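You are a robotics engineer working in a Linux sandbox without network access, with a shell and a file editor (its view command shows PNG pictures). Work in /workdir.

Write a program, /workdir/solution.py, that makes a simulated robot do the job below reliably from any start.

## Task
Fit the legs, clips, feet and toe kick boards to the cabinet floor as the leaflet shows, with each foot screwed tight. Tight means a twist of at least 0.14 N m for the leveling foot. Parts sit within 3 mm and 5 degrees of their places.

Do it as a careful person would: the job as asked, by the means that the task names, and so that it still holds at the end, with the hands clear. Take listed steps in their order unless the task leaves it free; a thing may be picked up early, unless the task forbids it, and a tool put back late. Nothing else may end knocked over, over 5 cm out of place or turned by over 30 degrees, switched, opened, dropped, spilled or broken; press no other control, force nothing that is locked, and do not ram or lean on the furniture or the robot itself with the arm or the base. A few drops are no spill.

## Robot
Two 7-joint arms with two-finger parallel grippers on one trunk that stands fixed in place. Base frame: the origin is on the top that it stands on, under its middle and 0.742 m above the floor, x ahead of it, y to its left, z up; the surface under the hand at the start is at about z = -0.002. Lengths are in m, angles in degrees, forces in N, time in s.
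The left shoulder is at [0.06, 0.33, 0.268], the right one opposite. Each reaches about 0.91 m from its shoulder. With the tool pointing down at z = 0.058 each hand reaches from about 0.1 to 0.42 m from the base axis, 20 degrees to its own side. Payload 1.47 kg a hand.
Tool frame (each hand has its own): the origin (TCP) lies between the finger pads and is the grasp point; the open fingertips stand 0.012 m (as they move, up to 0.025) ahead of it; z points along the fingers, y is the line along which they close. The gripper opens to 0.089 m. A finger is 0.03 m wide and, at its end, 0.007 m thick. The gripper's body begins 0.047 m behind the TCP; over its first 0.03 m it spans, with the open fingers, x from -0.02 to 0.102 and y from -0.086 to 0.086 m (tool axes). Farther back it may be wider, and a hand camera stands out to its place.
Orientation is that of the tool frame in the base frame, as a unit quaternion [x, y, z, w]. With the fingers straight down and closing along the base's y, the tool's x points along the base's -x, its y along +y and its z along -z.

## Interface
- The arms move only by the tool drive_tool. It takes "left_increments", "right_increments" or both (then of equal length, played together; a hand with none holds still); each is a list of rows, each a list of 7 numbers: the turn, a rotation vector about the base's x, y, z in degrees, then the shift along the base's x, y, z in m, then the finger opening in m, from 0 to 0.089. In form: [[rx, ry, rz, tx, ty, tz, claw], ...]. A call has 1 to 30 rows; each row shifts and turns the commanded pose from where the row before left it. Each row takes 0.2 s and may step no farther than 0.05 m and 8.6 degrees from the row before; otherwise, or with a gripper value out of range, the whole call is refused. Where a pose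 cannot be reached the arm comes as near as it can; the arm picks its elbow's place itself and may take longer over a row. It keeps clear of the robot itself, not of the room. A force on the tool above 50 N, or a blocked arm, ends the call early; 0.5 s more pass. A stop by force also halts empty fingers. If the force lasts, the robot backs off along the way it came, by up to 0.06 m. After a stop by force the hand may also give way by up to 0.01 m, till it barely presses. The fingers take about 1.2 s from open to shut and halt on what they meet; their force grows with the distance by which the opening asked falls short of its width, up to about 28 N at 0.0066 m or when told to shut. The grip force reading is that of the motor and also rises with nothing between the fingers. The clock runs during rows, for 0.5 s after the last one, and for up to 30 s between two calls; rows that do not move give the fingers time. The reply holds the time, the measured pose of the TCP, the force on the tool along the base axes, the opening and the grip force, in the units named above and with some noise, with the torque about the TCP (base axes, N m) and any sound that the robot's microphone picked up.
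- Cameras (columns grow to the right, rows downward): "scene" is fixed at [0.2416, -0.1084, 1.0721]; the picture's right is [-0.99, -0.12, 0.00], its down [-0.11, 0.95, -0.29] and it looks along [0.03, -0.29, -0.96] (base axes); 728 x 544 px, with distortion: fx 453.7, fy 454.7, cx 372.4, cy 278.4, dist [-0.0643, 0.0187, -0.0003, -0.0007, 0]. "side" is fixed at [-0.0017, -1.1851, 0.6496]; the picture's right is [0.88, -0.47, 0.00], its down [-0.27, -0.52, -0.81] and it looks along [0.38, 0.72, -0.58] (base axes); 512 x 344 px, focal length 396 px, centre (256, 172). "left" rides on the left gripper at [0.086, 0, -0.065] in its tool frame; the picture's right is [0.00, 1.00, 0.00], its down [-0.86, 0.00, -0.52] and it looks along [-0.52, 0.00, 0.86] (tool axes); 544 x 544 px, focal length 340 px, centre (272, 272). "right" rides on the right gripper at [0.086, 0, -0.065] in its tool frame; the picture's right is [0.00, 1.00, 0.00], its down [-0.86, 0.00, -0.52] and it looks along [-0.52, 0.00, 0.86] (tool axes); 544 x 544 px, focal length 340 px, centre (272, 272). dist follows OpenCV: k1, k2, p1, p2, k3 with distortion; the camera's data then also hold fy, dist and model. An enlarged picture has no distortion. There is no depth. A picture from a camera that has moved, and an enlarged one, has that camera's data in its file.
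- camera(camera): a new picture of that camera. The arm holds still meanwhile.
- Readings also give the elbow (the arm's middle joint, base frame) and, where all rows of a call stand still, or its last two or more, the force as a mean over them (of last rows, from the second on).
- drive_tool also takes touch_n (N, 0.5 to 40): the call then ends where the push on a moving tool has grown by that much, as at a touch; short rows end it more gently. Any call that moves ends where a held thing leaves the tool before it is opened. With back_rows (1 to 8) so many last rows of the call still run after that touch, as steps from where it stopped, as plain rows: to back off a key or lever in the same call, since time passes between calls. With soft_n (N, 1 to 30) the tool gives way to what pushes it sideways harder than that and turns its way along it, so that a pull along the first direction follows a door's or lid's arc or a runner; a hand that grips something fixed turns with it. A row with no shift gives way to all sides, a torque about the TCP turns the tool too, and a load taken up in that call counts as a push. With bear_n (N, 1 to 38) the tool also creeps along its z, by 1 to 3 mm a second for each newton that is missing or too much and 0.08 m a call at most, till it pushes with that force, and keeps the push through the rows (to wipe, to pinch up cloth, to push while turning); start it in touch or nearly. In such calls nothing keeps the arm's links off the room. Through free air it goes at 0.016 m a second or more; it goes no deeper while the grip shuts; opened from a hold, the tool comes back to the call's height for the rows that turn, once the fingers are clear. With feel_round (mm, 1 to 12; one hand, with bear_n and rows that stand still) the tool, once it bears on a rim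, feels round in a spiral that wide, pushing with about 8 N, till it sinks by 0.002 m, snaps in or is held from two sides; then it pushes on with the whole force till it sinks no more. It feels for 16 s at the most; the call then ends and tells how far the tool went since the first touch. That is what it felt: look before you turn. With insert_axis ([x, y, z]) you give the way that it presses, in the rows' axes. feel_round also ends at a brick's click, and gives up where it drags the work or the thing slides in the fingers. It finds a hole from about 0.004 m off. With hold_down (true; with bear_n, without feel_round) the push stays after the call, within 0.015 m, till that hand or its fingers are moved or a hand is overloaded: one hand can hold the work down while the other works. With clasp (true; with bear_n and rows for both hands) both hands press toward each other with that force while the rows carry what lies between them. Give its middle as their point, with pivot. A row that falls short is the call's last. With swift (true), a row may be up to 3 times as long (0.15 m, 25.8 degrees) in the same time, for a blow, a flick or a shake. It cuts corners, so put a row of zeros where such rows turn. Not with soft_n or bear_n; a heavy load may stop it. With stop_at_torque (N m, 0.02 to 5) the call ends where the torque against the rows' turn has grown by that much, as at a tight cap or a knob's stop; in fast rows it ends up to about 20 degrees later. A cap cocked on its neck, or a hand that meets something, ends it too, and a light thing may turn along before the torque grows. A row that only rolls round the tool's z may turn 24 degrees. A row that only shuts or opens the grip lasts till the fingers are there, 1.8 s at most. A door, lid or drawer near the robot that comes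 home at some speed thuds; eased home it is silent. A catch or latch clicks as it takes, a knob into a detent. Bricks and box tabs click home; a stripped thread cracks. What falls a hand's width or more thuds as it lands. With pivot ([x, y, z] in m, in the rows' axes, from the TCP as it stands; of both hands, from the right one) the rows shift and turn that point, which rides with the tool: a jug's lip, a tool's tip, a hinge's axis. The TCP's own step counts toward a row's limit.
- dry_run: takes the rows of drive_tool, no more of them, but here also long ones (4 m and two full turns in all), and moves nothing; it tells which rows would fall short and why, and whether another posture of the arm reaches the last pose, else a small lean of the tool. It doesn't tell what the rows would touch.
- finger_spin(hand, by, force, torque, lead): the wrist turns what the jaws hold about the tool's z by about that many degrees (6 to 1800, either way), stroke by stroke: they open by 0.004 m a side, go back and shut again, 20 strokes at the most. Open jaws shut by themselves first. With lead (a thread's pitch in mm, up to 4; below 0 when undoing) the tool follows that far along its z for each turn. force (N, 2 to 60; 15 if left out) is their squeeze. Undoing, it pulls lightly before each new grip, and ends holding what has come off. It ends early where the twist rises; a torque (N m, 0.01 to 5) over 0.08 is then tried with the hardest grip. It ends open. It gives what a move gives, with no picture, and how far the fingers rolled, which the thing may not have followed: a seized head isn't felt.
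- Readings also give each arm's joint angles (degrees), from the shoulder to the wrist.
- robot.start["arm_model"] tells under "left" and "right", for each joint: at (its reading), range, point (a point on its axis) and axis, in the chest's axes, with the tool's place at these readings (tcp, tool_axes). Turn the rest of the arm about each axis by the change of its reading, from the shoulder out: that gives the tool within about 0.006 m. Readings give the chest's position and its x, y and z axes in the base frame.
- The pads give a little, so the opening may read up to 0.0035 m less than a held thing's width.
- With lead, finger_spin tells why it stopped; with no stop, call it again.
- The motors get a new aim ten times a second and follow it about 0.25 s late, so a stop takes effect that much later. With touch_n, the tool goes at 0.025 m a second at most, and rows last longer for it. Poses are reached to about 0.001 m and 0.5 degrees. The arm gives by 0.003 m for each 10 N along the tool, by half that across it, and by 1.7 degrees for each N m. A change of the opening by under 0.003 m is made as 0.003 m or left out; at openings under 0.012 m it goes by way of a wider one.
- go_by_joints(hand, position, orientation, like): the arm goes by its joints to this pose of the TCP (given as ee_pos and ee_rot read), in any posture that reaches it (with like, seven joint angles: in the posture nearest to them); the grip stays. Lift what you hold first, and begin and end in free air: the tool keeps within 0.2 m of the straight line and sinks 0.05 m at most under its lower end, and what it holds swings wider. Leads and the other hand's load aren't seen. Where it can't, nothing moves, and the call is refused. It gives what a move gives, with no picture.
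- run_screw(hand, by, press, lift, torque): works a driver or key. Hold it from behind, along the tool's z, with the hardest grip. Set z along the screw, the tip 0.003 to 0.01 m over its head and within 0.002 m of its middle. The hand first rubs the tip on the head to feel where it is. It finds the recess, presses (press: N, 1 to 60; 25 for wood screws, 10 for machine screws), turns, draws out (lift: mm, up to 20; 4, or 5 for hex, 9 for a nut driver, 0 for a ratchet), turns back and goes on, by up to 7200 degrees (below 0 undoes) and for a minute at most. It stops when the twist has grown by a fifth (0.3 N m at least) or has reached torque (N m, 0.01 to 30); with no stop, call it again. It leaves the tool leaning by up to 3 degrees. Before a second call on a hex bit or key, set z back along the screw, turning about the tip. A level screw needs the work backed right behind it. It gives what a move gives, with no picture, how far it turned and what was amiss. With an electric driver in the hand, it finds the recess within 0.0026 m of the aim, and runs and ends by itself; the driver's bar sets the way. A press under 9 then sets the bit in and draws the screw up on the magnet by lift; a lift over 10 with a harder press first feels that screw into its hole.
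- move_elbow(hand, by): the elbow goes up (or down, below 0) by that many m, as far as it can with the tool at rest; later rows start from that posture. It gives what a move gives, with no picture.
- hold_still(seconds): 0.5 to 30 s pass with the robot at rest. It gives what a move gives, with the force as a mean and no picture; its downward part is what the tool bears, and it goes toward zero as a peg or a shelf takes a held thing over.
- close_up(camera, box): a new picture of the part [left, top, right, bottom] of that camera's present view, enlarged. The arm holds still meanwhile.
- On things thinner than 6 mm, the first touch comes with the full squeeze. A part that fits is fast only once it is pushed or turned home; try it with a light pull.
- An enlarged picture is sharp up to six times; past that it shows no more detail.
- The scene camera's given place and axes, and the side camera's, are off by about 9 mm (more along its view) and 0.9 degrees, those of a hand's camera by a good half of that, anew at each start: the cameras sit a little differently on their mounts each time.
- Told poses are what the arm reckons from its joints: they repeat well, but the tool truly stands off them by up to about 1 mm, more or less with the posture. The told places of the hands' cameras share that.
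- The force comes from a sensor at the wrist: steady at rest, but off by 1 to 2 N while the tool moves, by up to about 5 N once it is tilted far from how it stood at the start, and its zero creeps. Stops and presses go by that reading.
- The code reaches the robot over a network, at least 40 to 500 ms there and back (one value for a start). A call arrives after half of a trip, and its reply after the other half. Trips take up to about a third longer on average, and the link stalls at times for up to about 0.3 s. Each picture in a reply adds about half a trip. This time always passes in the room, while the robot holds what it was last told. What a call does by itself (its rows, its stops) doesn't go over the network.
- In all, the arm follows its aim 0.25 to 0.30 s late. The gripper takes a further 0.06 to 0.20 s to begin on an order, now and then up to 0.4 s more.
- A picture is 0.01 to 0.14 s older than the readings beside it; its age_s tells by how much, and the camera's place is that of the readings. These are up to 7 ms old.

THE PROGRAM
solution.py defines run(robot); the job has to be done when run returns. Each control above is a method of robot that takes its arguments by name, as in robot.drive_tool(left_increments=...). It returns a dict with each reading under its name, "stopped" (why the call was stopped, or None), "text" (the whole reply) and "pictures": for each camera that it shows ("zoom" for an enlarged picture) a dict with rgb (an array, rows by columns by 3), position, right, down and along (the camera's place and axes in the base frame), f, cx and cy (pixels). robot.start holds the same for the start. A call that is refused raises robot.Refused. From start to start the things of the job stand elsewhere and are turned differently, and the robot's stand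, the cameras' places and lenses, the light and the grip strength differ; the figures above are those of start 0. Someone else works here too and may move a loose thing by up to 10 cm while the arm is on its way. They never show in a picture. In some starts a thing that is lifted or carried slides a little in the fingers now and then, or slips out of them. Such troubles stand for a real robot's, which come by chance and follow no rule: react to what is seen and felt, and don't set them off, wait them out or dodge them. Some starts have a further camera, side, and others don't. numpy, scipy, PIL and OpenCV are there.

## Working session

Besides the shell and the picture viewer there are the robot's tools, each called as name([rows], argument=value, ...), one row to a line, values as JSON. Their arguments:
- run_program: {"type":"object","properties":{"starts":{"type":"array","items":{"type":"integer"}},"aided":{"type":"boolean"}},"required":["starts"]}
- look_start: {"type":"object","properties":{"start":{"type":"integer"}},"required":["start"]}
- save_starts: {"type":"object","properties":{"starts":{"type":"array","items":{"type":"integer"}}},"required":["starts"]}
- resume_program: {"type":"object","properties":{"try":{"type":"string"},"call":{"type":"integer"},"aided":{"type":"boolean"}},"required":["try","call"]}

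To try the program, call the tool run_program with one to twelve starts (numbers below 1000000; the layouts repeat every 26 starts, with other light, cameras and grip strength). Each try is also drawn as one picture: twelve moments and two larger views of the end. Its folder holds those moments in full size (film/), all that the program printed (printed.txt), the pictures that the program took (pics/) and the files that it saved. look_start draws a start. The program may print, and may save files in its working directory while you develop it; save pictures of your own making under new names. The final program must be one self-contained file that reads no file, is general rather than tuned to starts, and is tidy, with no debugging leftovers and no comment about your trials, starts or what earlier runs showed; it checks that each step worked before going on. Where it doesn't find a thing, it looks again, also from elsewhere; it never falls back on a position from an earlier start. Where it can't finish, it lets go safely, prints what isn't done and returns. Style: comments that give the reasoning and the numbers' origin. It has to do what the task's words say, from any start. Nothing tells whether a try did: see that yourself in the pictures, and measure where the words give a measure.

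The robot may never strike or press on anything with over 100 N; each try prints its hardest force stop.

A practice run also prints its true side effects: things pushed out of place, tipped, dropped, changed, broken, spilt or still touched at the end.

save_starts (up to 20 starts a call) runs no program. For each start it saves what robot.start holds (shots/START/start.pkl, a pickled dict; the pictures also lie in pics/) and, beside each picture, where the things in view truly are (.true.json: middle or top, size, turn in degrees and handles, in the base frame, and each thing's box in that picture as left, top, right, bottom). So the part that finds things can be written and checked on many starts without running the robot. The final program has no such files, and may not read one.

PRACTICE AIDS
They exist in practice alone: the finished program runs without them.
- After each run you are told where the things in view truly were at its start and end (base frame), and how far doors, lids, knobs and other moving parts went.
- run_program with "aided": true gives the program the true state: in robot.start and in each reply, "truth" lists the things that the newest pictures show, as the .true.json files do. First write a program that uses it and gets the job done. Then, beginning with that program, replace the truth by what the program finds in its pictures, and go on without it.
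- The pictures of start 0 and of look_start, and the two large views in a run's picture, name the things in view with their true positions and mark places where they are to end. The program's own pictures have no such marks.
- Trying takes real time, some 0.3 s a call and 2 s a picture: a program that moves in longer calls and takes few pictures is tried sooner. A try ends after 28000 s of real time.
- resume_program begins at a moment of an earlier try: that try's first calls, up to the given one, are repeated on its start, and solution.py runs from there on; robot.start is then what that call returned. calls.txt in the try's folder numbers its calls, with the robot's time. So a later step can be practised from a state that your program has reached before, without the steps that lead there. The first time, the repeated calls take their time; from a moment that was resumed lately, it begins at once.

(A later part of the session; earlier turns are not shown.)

```bash
cd /workdir && ls && wc -l src/* && cat src/80_fitting.py
```

```text
bak
dev
pics
runs
shots
solution.py
src
start0
v
    27 src/00_head.py
   111 src/10_geometry.py
   158 src/20_arm.py
   225 src/30_parts.py
   304 src/40_vision.py
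   256 src/45_scene.py
   243 src/50_motion.py
   184 src/60_looking.py
   345 src/70_grips.py
   292 src/80_fitting.py
   103 src/90_job.py
  2248 total
# ---------------------------------------------------------------- handling and fitting

GIVE = 0.45  # The arm and the pads yield by this many mm for each newton along the tool.
# How far past the mouth a light push has to bring a part; one that sits on the rim stays at 0.
CAUGHT = {LEG: 4.0, CLIP: 1.8, FOOT: 2.5, BOARD: 1.8}
THREAD, PITCH = 12.0, 3.0  # A foot goes down its thread by this much in all, and in one turn.
TIGHT = 0.22  # N m: half as much again as the task asks, and less than turns the whole work.


class Fitter:
    """Takes parts, sets them down and fits them."""

    def __init__(self, scene, mover, watcher, planner):
        self.scene, self.mover, self.watcher, self.planner = scene, mover, watcher, planner

    def come_above(self, arm, thing, pose, grip):
        approach = self.planner.approach(arm, thing, pose, grip)
        if not approach:
            raise Setback(f'the hand has no room at the {thing.kind.name}')
        self.mover.travel(arm, approach.high)
        return approach

    def lower(self, arm, *tools):
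        """Moves through air that ought to be free, slowly enough to stop at a touch."""
        if self.mover.drive(arm, *tools, pace=5, touch_n=5):
            raise Setback('the hand met something on its way down')
        if apart(arm.tool, tools[-1]) > 3.5:
            raise Setback('the arm fell short of its aim')

    def close_on(self, arm, thing, grip):
        self.mover.fingers(arm, 0)
        if not -4.5 < arm.width - grip.width < grip.excess:  # The pads give by up to 3.5 mm.
            raise Setback(f'the fingers shut to {arm.width:.0f} mm on a {thing.kind.name}')

    def check_place(self, thing, views):
        """Updates a thing's pose. One that was missed before, and then found in place by a look
        from all round, just shows badly from here."""
        planned = thing.pose
        seen = (self.scene.confirm(thing, views) and  # It may have been moved between the views.
                match(thing.kind, thing.pose, views[-1:], self.scene.blocks(thing)) > CONVINCING / 3)
        hidden = thing.kind is not FLOOR and not self.scene.sightings(thing, views)
        step = step_to(planned, thing.pose)
        if not (seen or hidden or thing.missed) or norm(step[:3]) > 8 or norm(step[3:]) > 30:
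            thing.missed = not seen
            raise Setback(f'a {thing.kind.name} is not where it was')

    def take_hold(self, arm, thing, grip):
        """Looks at a thing from high above and from close by, and grips it where it is now."""
        thing.tries.append((arm, id(grip)))
        if abs(arm.opening - grip.opening()) > 3:
            self.mover.fingers(arm, grip.opening())
        approach = self.come_above(arm, thing, thing.pose, grip)
        spin = inv(thing.pose) @ approach.pose
        views = []
        for close in False, True:
            views.append(self.watcher.picture(arm))
            if thing.seat is not None:
                self.check_place(self.scene.floor, views)
            self.check_place(thing, views)
            tool = grip.on(thing.pose @ spin)
            tips = apply(tool, hand_balls(arm.opening)[:, :3])[:, 2].min()
            top = apply(thing.pose, thing.kind.skin)[:, 2].max()
            self.lower(arm, grip.on(thing.pose @ spin, top - tips + 14), *[tool] * close)
        self.close_on(arm, thing, grip)
        arm.grip = grip
        return approach._replace(pose=thing.pose @ spin)

    def pick(self, arm, thing, grip):
        approach = self.take_hold(arm, thing, grip)
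        arm.held, thing.missed = thing, False
        self.mover.rise(arm, approach.rise, pace=18)

    def let_go(self, arm):
        """Takes the load off the arm, so that it doesn't spring forward, and opens the fingers."""
        if arm.force[2] > 4:
            self.mover.rise(arm, GIVE * (arm.force[2] - 2), pace=4)
        arm.held = None
        self.mover.fingers(arm, min(arm.width + GAPE, WIDEST))

    def check_hold(self, arm, view):
        """Measures how the held thing lies between the pads; returns how far it has slid."""
        kind, before = arm.held.kind, arm.held.pose
        pads = arm.tool @ shift(z=fingertip(arm.width) - 10)

        def slid(pose):
            return norm(apply(pose, kind.skin) - apply(before, kind.skin), axis=1).max()

        def fitted(start):
            pose = fit(kind, start, [view], (), (3, 0.3, 3, 0.01, 5, 0.01), (8, 6, 4, 2, 1, 1), pads)
            # By chance alone, a fit matches some 4% better for each mm that it moves, up to 60%.
            return edge_match(kind, pose, [view], ()) / min(1.05 + 0.04 * slid(pose), 1.65), pose

        kept = fit(kind, before, [view], (), (0.2, 0.2, 0.05, 0.01, 0.01, 0.01), (2, 1, 1), pads)
        options = [fitted(shift(z=-sunk) @ pads @ turn('y', swung) @ inv(pads) @ before)
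                   for sunk in (0, 12, 24, 36) for swung in both(0, 15, 30)]
        _, pose = max((edge_match(kind, kept, [view], ()), kept), *options, key=first)
        if edge_match(kind, pose, [view], ()) < CONVINCING:
            raise Setback(f'it is not clear how the {kind.name} lies in the fingers')
        arm.held.pose, arm.grip = pose, arm.grip._replace(tool=inv(pose) @ arm.tool)
        return slid(pose)

    def carry_above(self, arm, pose):
        """Brings the held thing high over a pose. Returns the approach and the view from there."""
        for _ in range(3):
            approach = self.come_above(arm, arm.held, pose, arm.grip)
            view = self.watcher.picture(arm)
            if self.check_hold(arm, view) < 4:
                return approach, view
        raise Setback(f'a {arm.held.kind.name} keeps sliding in the fingers')

    def set_down(self, arm, goal):
        """Lowers the held thing onto the table, till it is felt to bear."""
        thing = arm.held
        approach = self.come_above(arm, thing, HOVER @ goal, arm.grip)
        tool = arm.grip.on(approach.pose)
        if not self.mover.drive(arm, tool, pace=5, touch_n=4):
            self.mover.drive(arm, shift(z=-15) @ inv(HOVER) @ tool, pace=1.5, touch_n=2.5)
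        thing.pose = inv(HOVER) @ approach.pose
        self.let_go(arm)
        self.mover.drive(arm, arm.grip.on(approach.pose, approach.rise))

    def aim(self, arm, seat):
        """Brings the held part close over a seat. Returns the approach and the part's pose there.
        Part and cabinet floor are measured in one picture, so the errors of camera and arm cancel."""
        floor = self.scene.floor
        approach, view = self.carry_above(arm, self.planner.over(seat))
        spun = seat @ inv(self.planner.over(seat)) @ approach.pose
        self.check_place(floor, [view])
        self.lower(arm, floor.pose @ spun @ shift(z=ENTRY[arm.held.kind] + 28) @ arm.grip.tool)
        view = self.watcher.picture(arm)
        if self.check_hold(arm, view) > 8:
            raise Setback(f'a {arm.held.kind.name} slid in the fingers')
        self.check_place(floor, [view])
        return approach, floor.pose @ spun

    def catches(self, arm, mouth, **feeling):
        """Whether a light push brings the held part past the mouth of its place."""
        rim = mouth @ arm.grip.tool
        if feeling:
            self.mover.drive(arm, arm.tool, bear_n=12, insert_axis=[0, 0, -1], **feeling)
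        else:
            self.mover.drive(arm, shift(z=-12) @ rim, pace=1, touch_n=8)
        return rim[2, 3] - arm.tool[2, 3] > CAUGHT[arm.held.kind]

    def hook_on(self, arm, mouth):
        """A clip has no chamfer and only 0.6 mm of play a side, less than the arm can aim. So it is
        tilted, and its low corner is hooked over the leg's; the leg is loose and leans along.
        Returns whether that worked with any corner."""
        def tool(corner, out, up, tilt=8):
            return (mouth @ turn('z', corner) @ shift(out, 0, up) @ turn('y', tilt)
                    @ turn('z', -corner) @ arm.grip.tool)

        rooms = sorted((self.mover.room_to(arm, tool(corner, 3.5, 12)), corner)
                       for corner in (45, 135, 225, 315))
        for corner in [corner for room, corner in rooms[::-1] if room >= min(rooms[-1][0], 0)]:
            self.lower(arm, tool(corner, 3.5, 9))
            if not self.mover.drive(arm, tool(corner, 3.5, -6), pace=1, touch_n=2):
                raise Setback('no leg was felt under a clip')
            # So tilted, it touches with its middle 0.4 mm and its corner 3.5 mm below the top.
            mouth = shift(z=arm.tool[2, 3] - tool(corner, 3.5, -0.4)[2, 3]) @ mouth
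            self.mover.drive(arm, tool(corner, 3.5, 0.8), tool(corner, -2.5, 0.8),
                             tool(corner, -2.5, -1.8, tilt=0), pace=1.5, swing=2)
            if self.catches(arm, mouth):
                return True
            # A clip that has begun to bite would take the leg along; the tilt levers it off.
            self.mover.drive(arm, tool(corner, 0, 3), tool(corner, 0, 10), pace=1.5, swing=2)
        return False

    def set_in(self, arm, place):
        """Starts the held part into its place, and feels that it has caught."""
        kind = arm.held.kind
        mouth = place @ shift(z=ENTRY[kind])
        if kind is CLIP:
            caught = self.hook_on(arm, mouth)
        else:
            # A board's lower edge passes the eyes with 2 mm to spare, so it comes from outside.
            way = [shift(0, -4, 26), shift(0, -4, 8)] * (kind is BOARD) + [shift(z=5)]
            self.lower(arm, *[mouth @ step @ arm.grip.tool for step in way])
            caught = self.catches(arm, mouth) or self.catches(arm, mouth, feel_round=4)
        if not caught:
            raise Setback(f'a {kind.name} did not go in')

    def push_home(self, arm, thing, place):
        """Pushes a gripped part down till it stops. The motors' lag adds up to 20 N to the first
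        push and 7 N to the slower second one, so both stay under the robot's stop at 50 N."""
        for force, pace in (26, 3), (40, 1):
            seated = place @ arm.grip.tool
            self.mover.drive(arm, shift(z=-3 - GIVE * force) @ seated, pace=pace,
                             touch_n=float(np.clip(force - arm.force[2], 1, 40)))
            thing.home = arm.tool[2, 3] - seated[2, 3] < 2.5
            if thing.home:
                break

    def screw_home(self, arm, foot):
        """Turns a gripped foot down its thread, stroke by stroke, and tightens it."""
        mover, gripped, zero = self.mover, arm.tool, arm.torque[2]
        stroke = self.planner.stroke(arm, foot, arm.joints)
        if stroke < 20:
            raise Setback('the hand has no room to turn a foot')

        def rolled():
            return (heading(gripped) - heading(arm.tool) + 5) % 360 - 5

        height, turned = min(self.scene.height(foot), THREAD), 0
        # A quick stroke would overrun the seat and swing the whole work round, so the last 2 mm
        # are turned slowly. Running free, the thread takes 0.04 N m.
        quick = (height - 2) / PITCH * 360
        for _ in range(int((quick + 900) / stroke) + 3):
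            fast = np.clip(quick - turned, 0, stroke)
            seated = (mover.roll(arm, -fast, swing=20, bear_n=3, stop_at_torque=0.1)
                      or mover.roll(arm, fast - stroke, swing=4, bear_n=6, stop_at_torque=0.08))
            # From there the twist grows by 0.01 N m a degree. It reads true only at rest.
            for _ in np.arange(rolled(), min(rolled() + 24, stroke + 3), 1.5) if seated else ():
                mover.roll(arm, -1.5, swing=0.75, bear_n=8)
                foot.home = arm.torque[2] - zero > TIGHT
                if foot.home:
                    return
            turned += rolled()
            self.let_go(arm)
            mover.roll(arm, rolled(), swing=23)
            mover.drive(arm, shift(z=-min(turned / 360 * PITCH, height)) @ gripped)
            self.close_on(arm, foot, arm.grip)
        raise Setback('a foot turns without getting tight')

    def leave(self, arm, thing, approach):
        """Lets go of a part in its seat, and sees from above that it stays there."""
        self.let_go(arm)
        self.mover.rise(arm, arm.frames(approach.high)[0, 6, 2, 3] - arm.tool[2, 3])
        views = [self.watcher.picture(arm)]
        self.check_place(self.scene.floor, views)
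        if not self.scene.confirm(thing, views):
            raise Setback(f'a {thing.kind.name} is not seen in its place')

    def fit_part(self, plan):
        """Takes a part to its seat. A foot is left standing on its thread, to be gripped afresh."""
        thing, arm = plan.thing, plan.arm
        self.pick(arm, thing, plan.grip)
        approach, place = self.aim(arm, plan.goal)
        self.set_in(arm, place)
        thing.seat, thing.pose, thing.tries, arm.held = plan.goal, place, [], None
        if thing.kind is not FOOT:
            self.push_home(arm, thing, place)
        self.leave(arm, thing, approach)

    def finish(self, plan):
        """Grips a part that is started into its seat, and brings it home."""
        thing, arm = plan.thing, plan.arm
        approach = self.take_hold(arm, thing, plan.grip)
        if thing.kind is FOOT:
            self.screw_home(arm, thing)
        else:
            self.push_home(arm, thing, shift(z=-self.scene.height(thing)) @ approach.pose)
        self.leave(arm, thing, approach)

    def put_down(self, arm, goal):
        self.carry_above(arm, HOVER @ goal)
        self.set_down(arm, goal)

    def move_aside(self, plan):
        self.pick(plan.arm, plan.thing, plan.grip)
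        self.put_down(plan.arm, plan.goal)

    def hand_over(self, plan):
        """Lifts a fallen board, passes it to the other hand and stands it on the mat."""
        thing, giver, mover = plan.thing, plan.arm, self.mover
        taker, (grip, giving, taking) = mover.other(giver), plan.goal
        mover.fingers(taker, WIDEST / 2)
        self.pick(giver, thing, plan.grip)
        mover.travel(giver, giving[-1])
        mover.travel(taker, taking[0])
        self.check_hold(giver, self.watcher.picture(giver))
        self.lower(taker, thing.pose @ grip.tool @ shift(z=-50), thing.pose @ grip.tool)
        self.close_on(taker, thing, grip)
        self.let_go(giver)
        taker.held, taker.grip = thing, grip
        mover.drive(giver, giver.tool @ BACK_OFF, pace=12)
        self.put_down(taker, self.planner.resting_place(taker))

    def slide(self, plan):
        """Slides a thing along the table, gripped or else under the shut fingertips."""
        thing, arm, mover = plan.thing, plan.arm, self.mover
        slide = plan.goal @ inv(thing.pose)
        approach = self.take_hold(arm, thing, plan.grip)
        gripped = arm.tool
        if plan.grip.width:
            mover.drive(arm, slide @ gripped, pace=4, touch_n=15)  # The floor slides at about 4 N.
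            self.let_go(arm)
        else:
            mover.rise(arm, -14, pace=1, touch_n=2)
            mover.drive(arm, slide @ arm.tool, pace=4, bear_n=5)
        self.scene.move(thing, shift(*step_to(gripped, arm.tool)[:2]) @ thing.pose)
        mover.rise(arm, approach.rise)
```

```bash
cd /workdir && cat src/70_grips.py
```

```text
# ---------------------------------------------------------------- choosing grips

GAPE = 16.0  # The fingers come down this much wider than the thing.
HOVER = shift(z=8)  # From this high over the table, a thing is set down by feel.
BACK_OFF = shift(z=-90)  # Along the tool: the way in and out when a board changes hands.


class Grip(namedtuple('Grip', 'tool width fits')):
    """The tool's pose in a thing's frame and the width between the pads. A grip that `fits` is
    good for fitting the thing, the others only for bringing it where it is easier to take."""

    excess = 2.0  # The fingers may halt this much wider than they should.

    def opening(self):
        return min(self.width + GAPE, WIDEST) if self.width else 0

    def balls(self):
        return np.vstack([hand_balls(self.width), hand_balls(self.opening())])

    def clear_of(self, kind):
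        """Whether only the pads touch the thing."""
        balls = hand_balls(self.width)
        return (kind.distance(apply(self.tool, balls[:, :3])) > balls[:, 3] - 1).all()

    def on(self, pose, back=0.0):
        """The tool's pose at a thing that lies like this, or so far back on the way there."""
        return shift(z=back) @ pose @ self.tool

    def passes(self, kind, pose):
        """Whether the open fingers come down past a thing. They have to point within 60 degrees of
        straight down and close within 25 of level; a round thing has a side where it is level."""
        _, slant, upward = pose[2] @ self.tool[:, :3]
        if upward > -0.5 or abs(slant) > (0.14 if kind is FOOT else 0.42):
            return False
        return abs(slant) < 0.14 or self.misses(kind, pose)

    def misses(self, kind, pose):
        balls = hand_balls(self.opening())
        way = apply(np.array([self.on(pose, back) for back in range(0, 40, 5)]), balls[:, :3])
        return clearance(way, balls[:, 3], Thing(kind, pose).blocks()).min() > 1


class EdgeGrip(Grip):
    """A grip on the raised edge of a fallen board: the hand comes along its fingers. To keep clear
    of the table it is up to 25 degrees steeper than the board, which lines up as it is lifted."""

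    excess = 12.0

    def on(self, pose, back=0.0):
        tool, pads = pose @ self.tool, fingertip(self.width) - 8
        steeper = np.clip(45 + np.degrees(np.arcsin(np.clip(tool[2, 2], -1, 1))), 0, 25)
        return tool @ shift(z=pads) @ turn('x', steeper * np.sign(tool[2, 1])) @ shift(z=-pads - back)

    def passes(self, kind, pose):
        return self.on(pose)[2, 2] < -0.4 and self.misses(kind, pose)


def grip_at(point, yaw, lean, beyond, width, fits, aside=0):
    """A grip with the fingertips `beyond` a point of the thing and `aside` from it."""
    return Grip(shift(*point) @ down(yaw, lean) @ shift(aside, 0, beyond - fingertip(width)),
                width, fits)


def both(*sizes):
    return [sign * size for size in sizes for sign in ((1, -1) if size else (1,))]


def clip_grips():
    """A leaning finger stays back so far that its corner, 15 mm off its middle, is 2.4 mm above
    the table. Only pads beside the middle of the square can push a clip down without cocking it."""
    spans = (0, 0, 40.2), (10.4, 90, 60.9), (EYE, 0, 15.6)  # Across, lengthwise, and by the eye.
    for (x, yaw, width), aside, lean, side in itertools.product(
            spans, both(0, 10, 18), both(0, 15, 25, 35, 45), (0, 180)):
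        beyond = (4.6 - 15 * abs(np.sin(np.radians(lean)))) / np.cos(np.radians(lean))
        # The pad's low corner has to lie well on the side face; on the round eye it has to reach
        # 4 mm to both sides of the middle, or the eye is squeezed out.
        off = abs(aside - 0.3 * lean)
        point = apply(shift(x, 0, 7) @ turn('z', yaw + side), np.array([aside, 0, 0]))[0]
        grip = grip_at(point, yaw + side, lean, beyond, width, not x and off < 5)
        if off <= (10 if x else 18) and grip.clear_of(CLIP):
            yield grip


def endwise_grips(height, half, sides):
    """Grips on the two ends of a thing that lies on one of these sides, `half` from its axis."""
    return [Grip(shift(z=height / 2) @ turn('z', side) @ turn('x', 90)
                 @ grip_at((0, 0, half - 15), yaw, lean, 0, height, False).tool, height, False)
            for side in sides for yaw in (0, 180) for lean in both(0, 20, 40)]


def bracket_grips():
    """A board that lies flat is too wide for the fingers, but its 10 mm brackets are not. The tool
    comes at several slopes to the board's face, and stays 2 mm off it."""
    for slope, x, side in itertools.product((90, 65, 115, 135), (-90, 90), (1, -1)):
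        grip = grip_at((x, 8, 39), 90 * side, -slope * side, 0, 10, False,
                       15 * side * np.sign(90 - slope))
        if grip.clear_of(BOARD):
            yield grip


def edge_grips():
    """On a board's top edge and on its bottom edge, where the pins begin 21 mm up."""
    upturned = shift(z=90) @ turn('y', 180)
    for top, depth, x, yaw in itertools.product((True, False), (20, 14),
                                                both(0, 40, 70, 95, 115), (0, 180)):
        tool = grip_at((x, 0, 90), yaw, 0, depth, 12, top).tool
        yield EdgeGrip(tool if top else upturned @ tool, 12, top)


# The handiest come first. Leaning grips get at things close to an arm's foot and at things that
# lie on their side.
GRIPS = {
    LEG: [grip_at((0, 0, 74), 0, lean, 24, 30, True) for lean in both(0, 20, 35, 50)]
    + [grip_at((0, 0, 58), 0, lean, beyond, 30, True) for beyond in (1.5, -4) for lean in both(45)]
    + [grip_at((0, 0, 42.5 + z), 0, lean, -2, 30, False)
       for z in both(0, 20, 38) for lean in both(90, 70, 110, 50, 130)]
    + endwise_grips(85, 15, [0])
    + [grip_at((-5 * side, 0, 75), 0, lean * side, 0, 30, False, -15 * side)  # By a corner.
       for lean in (45, 20) for side in (1, -1)],
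    CLIP: list(clip_grips()) + endwise_grips(14, 20, [0, 90, 180]),
    FOOT: [grip_at((0, 0, 29), 0, lean, 4.5, 43.8, abs(lean) < 40, aside)
           for aside in both(0, 7) for lean in both(0, 15, 30, 51, 70, 90, 105)]
    + [grip_at((0, 0, 29), 0, 0, 1, 43.8, True)]
    + [grip_at((0, 0, 8), 0, lean, 2, 14.6, False) for lean in both(135, 122, 148, 165) + [180]]
    + endwise_grips(35, 12, [0]),
    BOARD: [grip_at((x, 0, 85), yaw, lean, 24, 12, True)
            for x in both(0, 25, 50, 75, 100) for lean in (0, 15, -15, 30) for yaw in (0, 180)]
    + list(bracket_grips()) + list(edge_grips()),
    FLOOR: [grip_at(place[:3, 3] + [0, 0, 9], yaw, 0, 5, 42, False)
            for place in SOCKETS[:2] for yaw in (0, 90, 180, 270)]}

# How the tool gets to a thing: the thing's pose (one of those that look alike), the posture high
# above it, that at the grip, and how far apart the two are.
Approach = namedtuple('Approach', 'pose high low rise')
Plan = namedtuple('Plan', 'thing arm grip goal')


class Planner:
    def __init__(self, scene, mover):
        self.scene, self.mover = scene, mover

    def approaches(self, arm, thing, pose, grip):
        """The ways to a thing at this pose, those with most room for the hand first."""
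        poses = pose @ turn('z', np.arange(0, 360, 360 / thing.kind.spins))
        poses = np.array([pose for pose in poses if grip.passes(thing.kind, pose)])
        if not len(poses):
            return
        balls = grip.balls()
        centres = apply(np.array([grip.on(pose) for pose in poses]), balls[:, :3])
        room = clearance(centres, balls[:, 3], self.scene.blocks(thing))
        roomiest = np.argsort(-np.minimum(room, 20) - clearance(centres, balls[:, 3], COLUMNS) / 4)
        obstacles = self.scene.obstacles(thing)
        for pose in poses[roomiest[room[roomiest] >= HAND_ROOM]]:
            for rise in 140, 90:  # The first lifts a thing over all others.
                found = self.mover.reach(arm, [grip.on(pose, rise), grip.on(pose)], balls, obstacles)
                if found:
                    yield Approach(pose, found[0][0], found[0][-1], rise)
                    break

    def stroke(self, arm, foot, posture):
        """How many degrees the tool can turn a foot clockwise from this posture."""
        tool = arm.frames(posture)[0, 6]
        tools = [moved(tool, [0, 0, 0, 0, 0, -angle]) for angle in range(10, 330, 10)]
        return 10 * self.mover.gets_through(arm, posture, tools, GRIPS[FOOT][0].balls(),
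                                            self.scene.obstacles(foot))

    def approach(self, arm, thing, pose, grip):
        """The best way down; to a foot on its thread, the one that leaves the longest stroke."""
        ways = self.approaches(arm, thing, pose, grip)
        if thing.kind is FOOT and thing.seat is not None:
            return max(ways, key=lambda way: self.stroke(arm, thing, way.low), default=None)
        return next(ways, None)

    def over(self, seat):
        """Just above a seat, so that the parts that form it are no obstacle to the fingertips."""
        return shift(z=3) @ self.scene.floor.pose @ seat

    def takes(self, thing, pose, grips):
        """The arms and grips with which a thing can be taken."""
        arms = sorted(self.mover.arms, key=lambda arm: max(
            norm(arm.shoulder - each[:3, 3]) for each in (pose, self.scene.floor.pose)))
        pairs = sorted(((arm, grip) for grip in grips for arm in arms),
                       key=lambda pair: thing.tries.count((pair[0], id(pair[1]))) // 2)
        return ((arm, grip) for arm, grip in pairs if self.approach(arm, thing, pose, grip))

    def can_take(self, thing, pose):
        return any(self.takes(thing, pose, GRIPS[thing.kind]))

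    def regrip(self, thing):
        """A plan for gripping a part in its seat. A foot is screwed by rolling the tool, so it has
        to be held along its axis, if possible by an arm that has room for a quarter turn."""
        if thing.kind is FOOT:
            takes = sorted(self.takes(thing, thing.pose, GRIPS[FOOT][:1]), key=lambda take: -min(
                self.stroke(take[0], thing, self.approach(take[0], thing, thing.pose, take[1]).low),
                90))
        else:
            takes = self.takes(thing, thing.pose, [grip for grip in GRIPS[thing.kind] if grip.fits])
        return next((Plan(thing, arm, grip, thing.seat) for arm, grip in takes), None)

    def direct(self, thing, pose=None):
        """A plan that brings a thing from its pose, or this one, straight to a free seat."""
        pose = thing.pose if pose is None else pose
        for arm, grip in self.takes(thing, pose, [each for each in GRIPS[thing.kind] if each.fits]):
            # Each arm leaves the other one the seats that are nearest to it.
            other = self.mover.other(arm).shoulder
            for seat in sorted(self.scene.free_seats(thing.kind),
                               key=lambda seat: -norm(self.over(seat)[:3, 3] - other)):
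                if self.approach(arm, thing, self.over(seat), grip):
                    return Plan(thing, arm, grip, seat)
        return None

    def meeting(self, thing, giver, hold):
        """How a board that is held like this can change hands, midway between the arms and high
        above the work: the other hand's grip on its top edge, and each arm's way in."""
        arms, balls = (giver, self.mover.other(giver)), hand_balls(WIDEST / 2)
        poses = [shift(330, 0, z) @ turn('z', yaw) @ turn('x', roll) @ shift(*-BOARD.middle)
                 for z in (250, 340, 400) for yaw in (0, 180) for roll in range(0, 360, 15)]
        options = [(grip, np.array([pose @ hold.tool, pose @ grip.tool]))
                   for pose in poses for grip in GRIPS[BOARD][:2]]
        for grip, tools in sorted(options, key=lambda option: option[1][:, 2, 2].max().round(2)):
            a, b = apply(tools, balls[:, :3])[:, None]
            # Each hand points across from its own side.
            if (all(tool[1, 2] * arm.side < 0 for arm, tool in zip(arms, tools))
                    and ball_gap(a, balls[:, 3], b, balls[:, 3]) > TRAVEL_ROOM):
                found = [self.mover.reach(arm, [tool @ BACK_OFF, tool], balls,
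                                          self.scene.skyline(thing)) for arm, tool in zip(arms, tools)]
                if all(found):
                    return grip, *map(first, found)
        return None

    def handing_over(self, thing):
        """A plan for a fallen board: the mat has too little room to turn it upright in stages."""
        for arm, grip in self.takes(thing, thing.pose, GRIPS[BOARD]) if thing.kind is BOARD else ():
            meeting = not grip.fits and self.meeting(thing, arm, grip)
            if meeting:
                return Plan(thing, arm, grip, meeting)
        return None

    def places(self, thing, rests):
        """Poses on bare mat to set a thing down in, the roomiest and nearest first."""
        scene = self.scene
        points, beyond = scene.mat[scene.mat[:, 3] > 50, :3], scene.mat[scene.mat[:, 3] <= 10, :3]
        room = np.min([block.distance(points) for block in scene.blocks(thing)]
                      + [norm(points[:, :2] - arm.shoulder[:2], axis=1) - 130
                         for arm in self.mover.arms], 0)
        away = sum(norm(points - each.middle(), axis=1) for each in (thing, scene.floor))
        spots, most = [], 40 if thing.kind is BOARD else 12  # Few of them will do for a board.
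        for i in np.argsort(away / 10 - np.minimum(room, thing.kind.size / 2 + 70)):
            if len(spots) < most and room[i] > 50 and all(norm(points[i] - at) > 70 for at in spots):
                spots.append(points[i])
        goals = (shift(*spot) @ turn('z', yaw) @ rest
                 for rest, spot, yaw in itertools.product(rests, spots, range(0, 360, 45)))
        return (goal for goal in goals if scene.gap(thing, goal) > 25
                and thing.kind.blocks[0].at(goal).distance(beyond).min() > 10)

    def resting_place(self, arm):
        """Where to put a held thing down: on bare mat, in any way that it can lie or else just as
        it hangs now."""
        thing, hanging = arm.held, shift(*-arm.held.pose[:3, 3]) @ arm.held.pose
        for goal in self.places(thing, [*thing.kind.layings, thing.kind.resting(hanging)]):
            if self.approach(arm, thing, HOVER @ goal, arm.grip):
                return goal
        raise Setback(f'there is no place to put a {thing.kind.name} down')

    def detour(self, thing, suits=lambda goal: True):
        """A plan that sets a thing down where it can be fitted from; failing that, more upright;
        failing that, in a roomy place that allows other grips."""
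        takes = list(itertools.islice(self.takes(thing, thing.pose, GRIPS[thing.kind]), 6))
        fallback = None
        for goal in filter(suits, self.places(thing, thing.kind.layings)) if takes else ():
            for arm, grip in takes:
                if self.approach(arm, thing, goal, grip):
                    if self.direct(thing, goal):
                        return Plan(thing, arm, grip, goal)
                    gain = goal[2, 2] - thing.pose[2, 2]  # The most upright ways come first.
                    if gain > 0.3 or (gain > -0.3 and apart(goal, thing.pose) > 100):
                        fallback = fallback or Plan(thing, arm, grip, goal)
                    break
        return fallback

    def clearing(self, thing):
        """A plan that moves another loose part away, if that keeps the hand from this one."""
        def far_off(other, pose):
            return min(block.at(pose).distance(thing.middle()) for block in other.kind.blocks) > 150

        for other in (other for kind in SEATS for other in self.scene.loose(kind)):
            if other is not thing and not far_off(other, other.pose):
                with self.scene.supposing([each for each in self.scene.things if each is not other]):
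                    helps = self.can_take(thing, thing.pose) or self.towing(thing)
                plan = helps and self.detour(other, functools.partial(far_off, other))
                if plan:
                    return plan
        return None

    def towing(self, thing):
        """A plan that drags a lying part under the shut fingertips to where they can get round it."""
        if self.can_take(thing, thing.pose):
            return None
        skin = apply(thing.pose, thing.kind.skin)
        top = shift(*skin[skin[:, 2] > skin[:, 2].max() - 3].mean(0)[:2], skin[:, 2].max() + 3)
        grips = [Grip(inv(thing.pose) @ top @ down(yaw, lean)
                      @ shift(15 * np.sign(lean), 0, -fingertip(0)), 0, False)
                 for lean in both(0, 20, 40) for yaw in range(0, 360, 30)]
        takes = list(itertools.islice(self.takes(thing, thing.pose, grips), 12))
        ways = list(turn('z', np.arange(0, 360, 15))[:, :3, 0]) if takes else []
        for far in range(15, 180, 15):
            # It may brush other things by a few mm: they only steer it.
            ways = [way for way in ways
                    if self.scene.gap(thing, shift(*far * way[:2], 3) @ thing.pose) > -3]
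            for way in ways:
                goal = shift(*far * way) @ thing.pose
                if self.can_take(thing, goal) and self.can_take(thing, shift(*-10 * way) @ goal):
                    for arm, grip in takes:
                        if all(self.approach(arm, thing, shift(*-back * way) @ goal, grip)
                               for back in range(0, far, 20)):
                            return Plan(thing, arm, grip, goal)
        return None

    def hemmed_in(self, thing):
        """Whether a part could no longer be taken once the legs stand in their sockets."""
        fitted = [Thing(kind, self.over(seat)) for kind in (LEG, CLIP, FOOT) for seat in SEATS[kind]]
        with self.scene.supposing(self.scene.things + fitted):
            return not self.can_take(thing, thing.pose)

    def roomier_floor(self):
        """A plan that slides the cabinet floor away from an arm's foot, or None if it has room.
        The hand can turn freely only from 165 mm off an arm's axis; 40 mm is still in place."""
        floor = self.scene.floor
        seats = np.array([seat[:3, 3] for seat in SEATS[LEG] + SEATS[BOARD]])

        def cramp(pose):
            nearest = min(norm(apply(pose, seats)[:, :2] - arm.shoulder[:2], axis=1).min()
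                          for arm in self.mover.arms)
            return max(165 - nearest, 0) + apart(pose, floor.pose) / 10

        goals = [shift(*way * far) @ floor.pose for far in range(10, 41, 5)
                 for way in turn('z', np.arange(0, 360, 15))[:, :3, 0]]
        for goal in sorted(goals, key=cramp):
            if cramp(goal) > cramp(floor.pose) - 3:
                return None
            if self.scene.gap(floor, goal) > min(self.scene.gap(floor, floor.pose), 5):
                for arm, grip in self.takes(floor, floor.pose, GRIPS[FLOOR]):
                    if self.approach(arm, floor, goal, grip):
                        return Plan(floor, arm, grip, goal)
        return None
```

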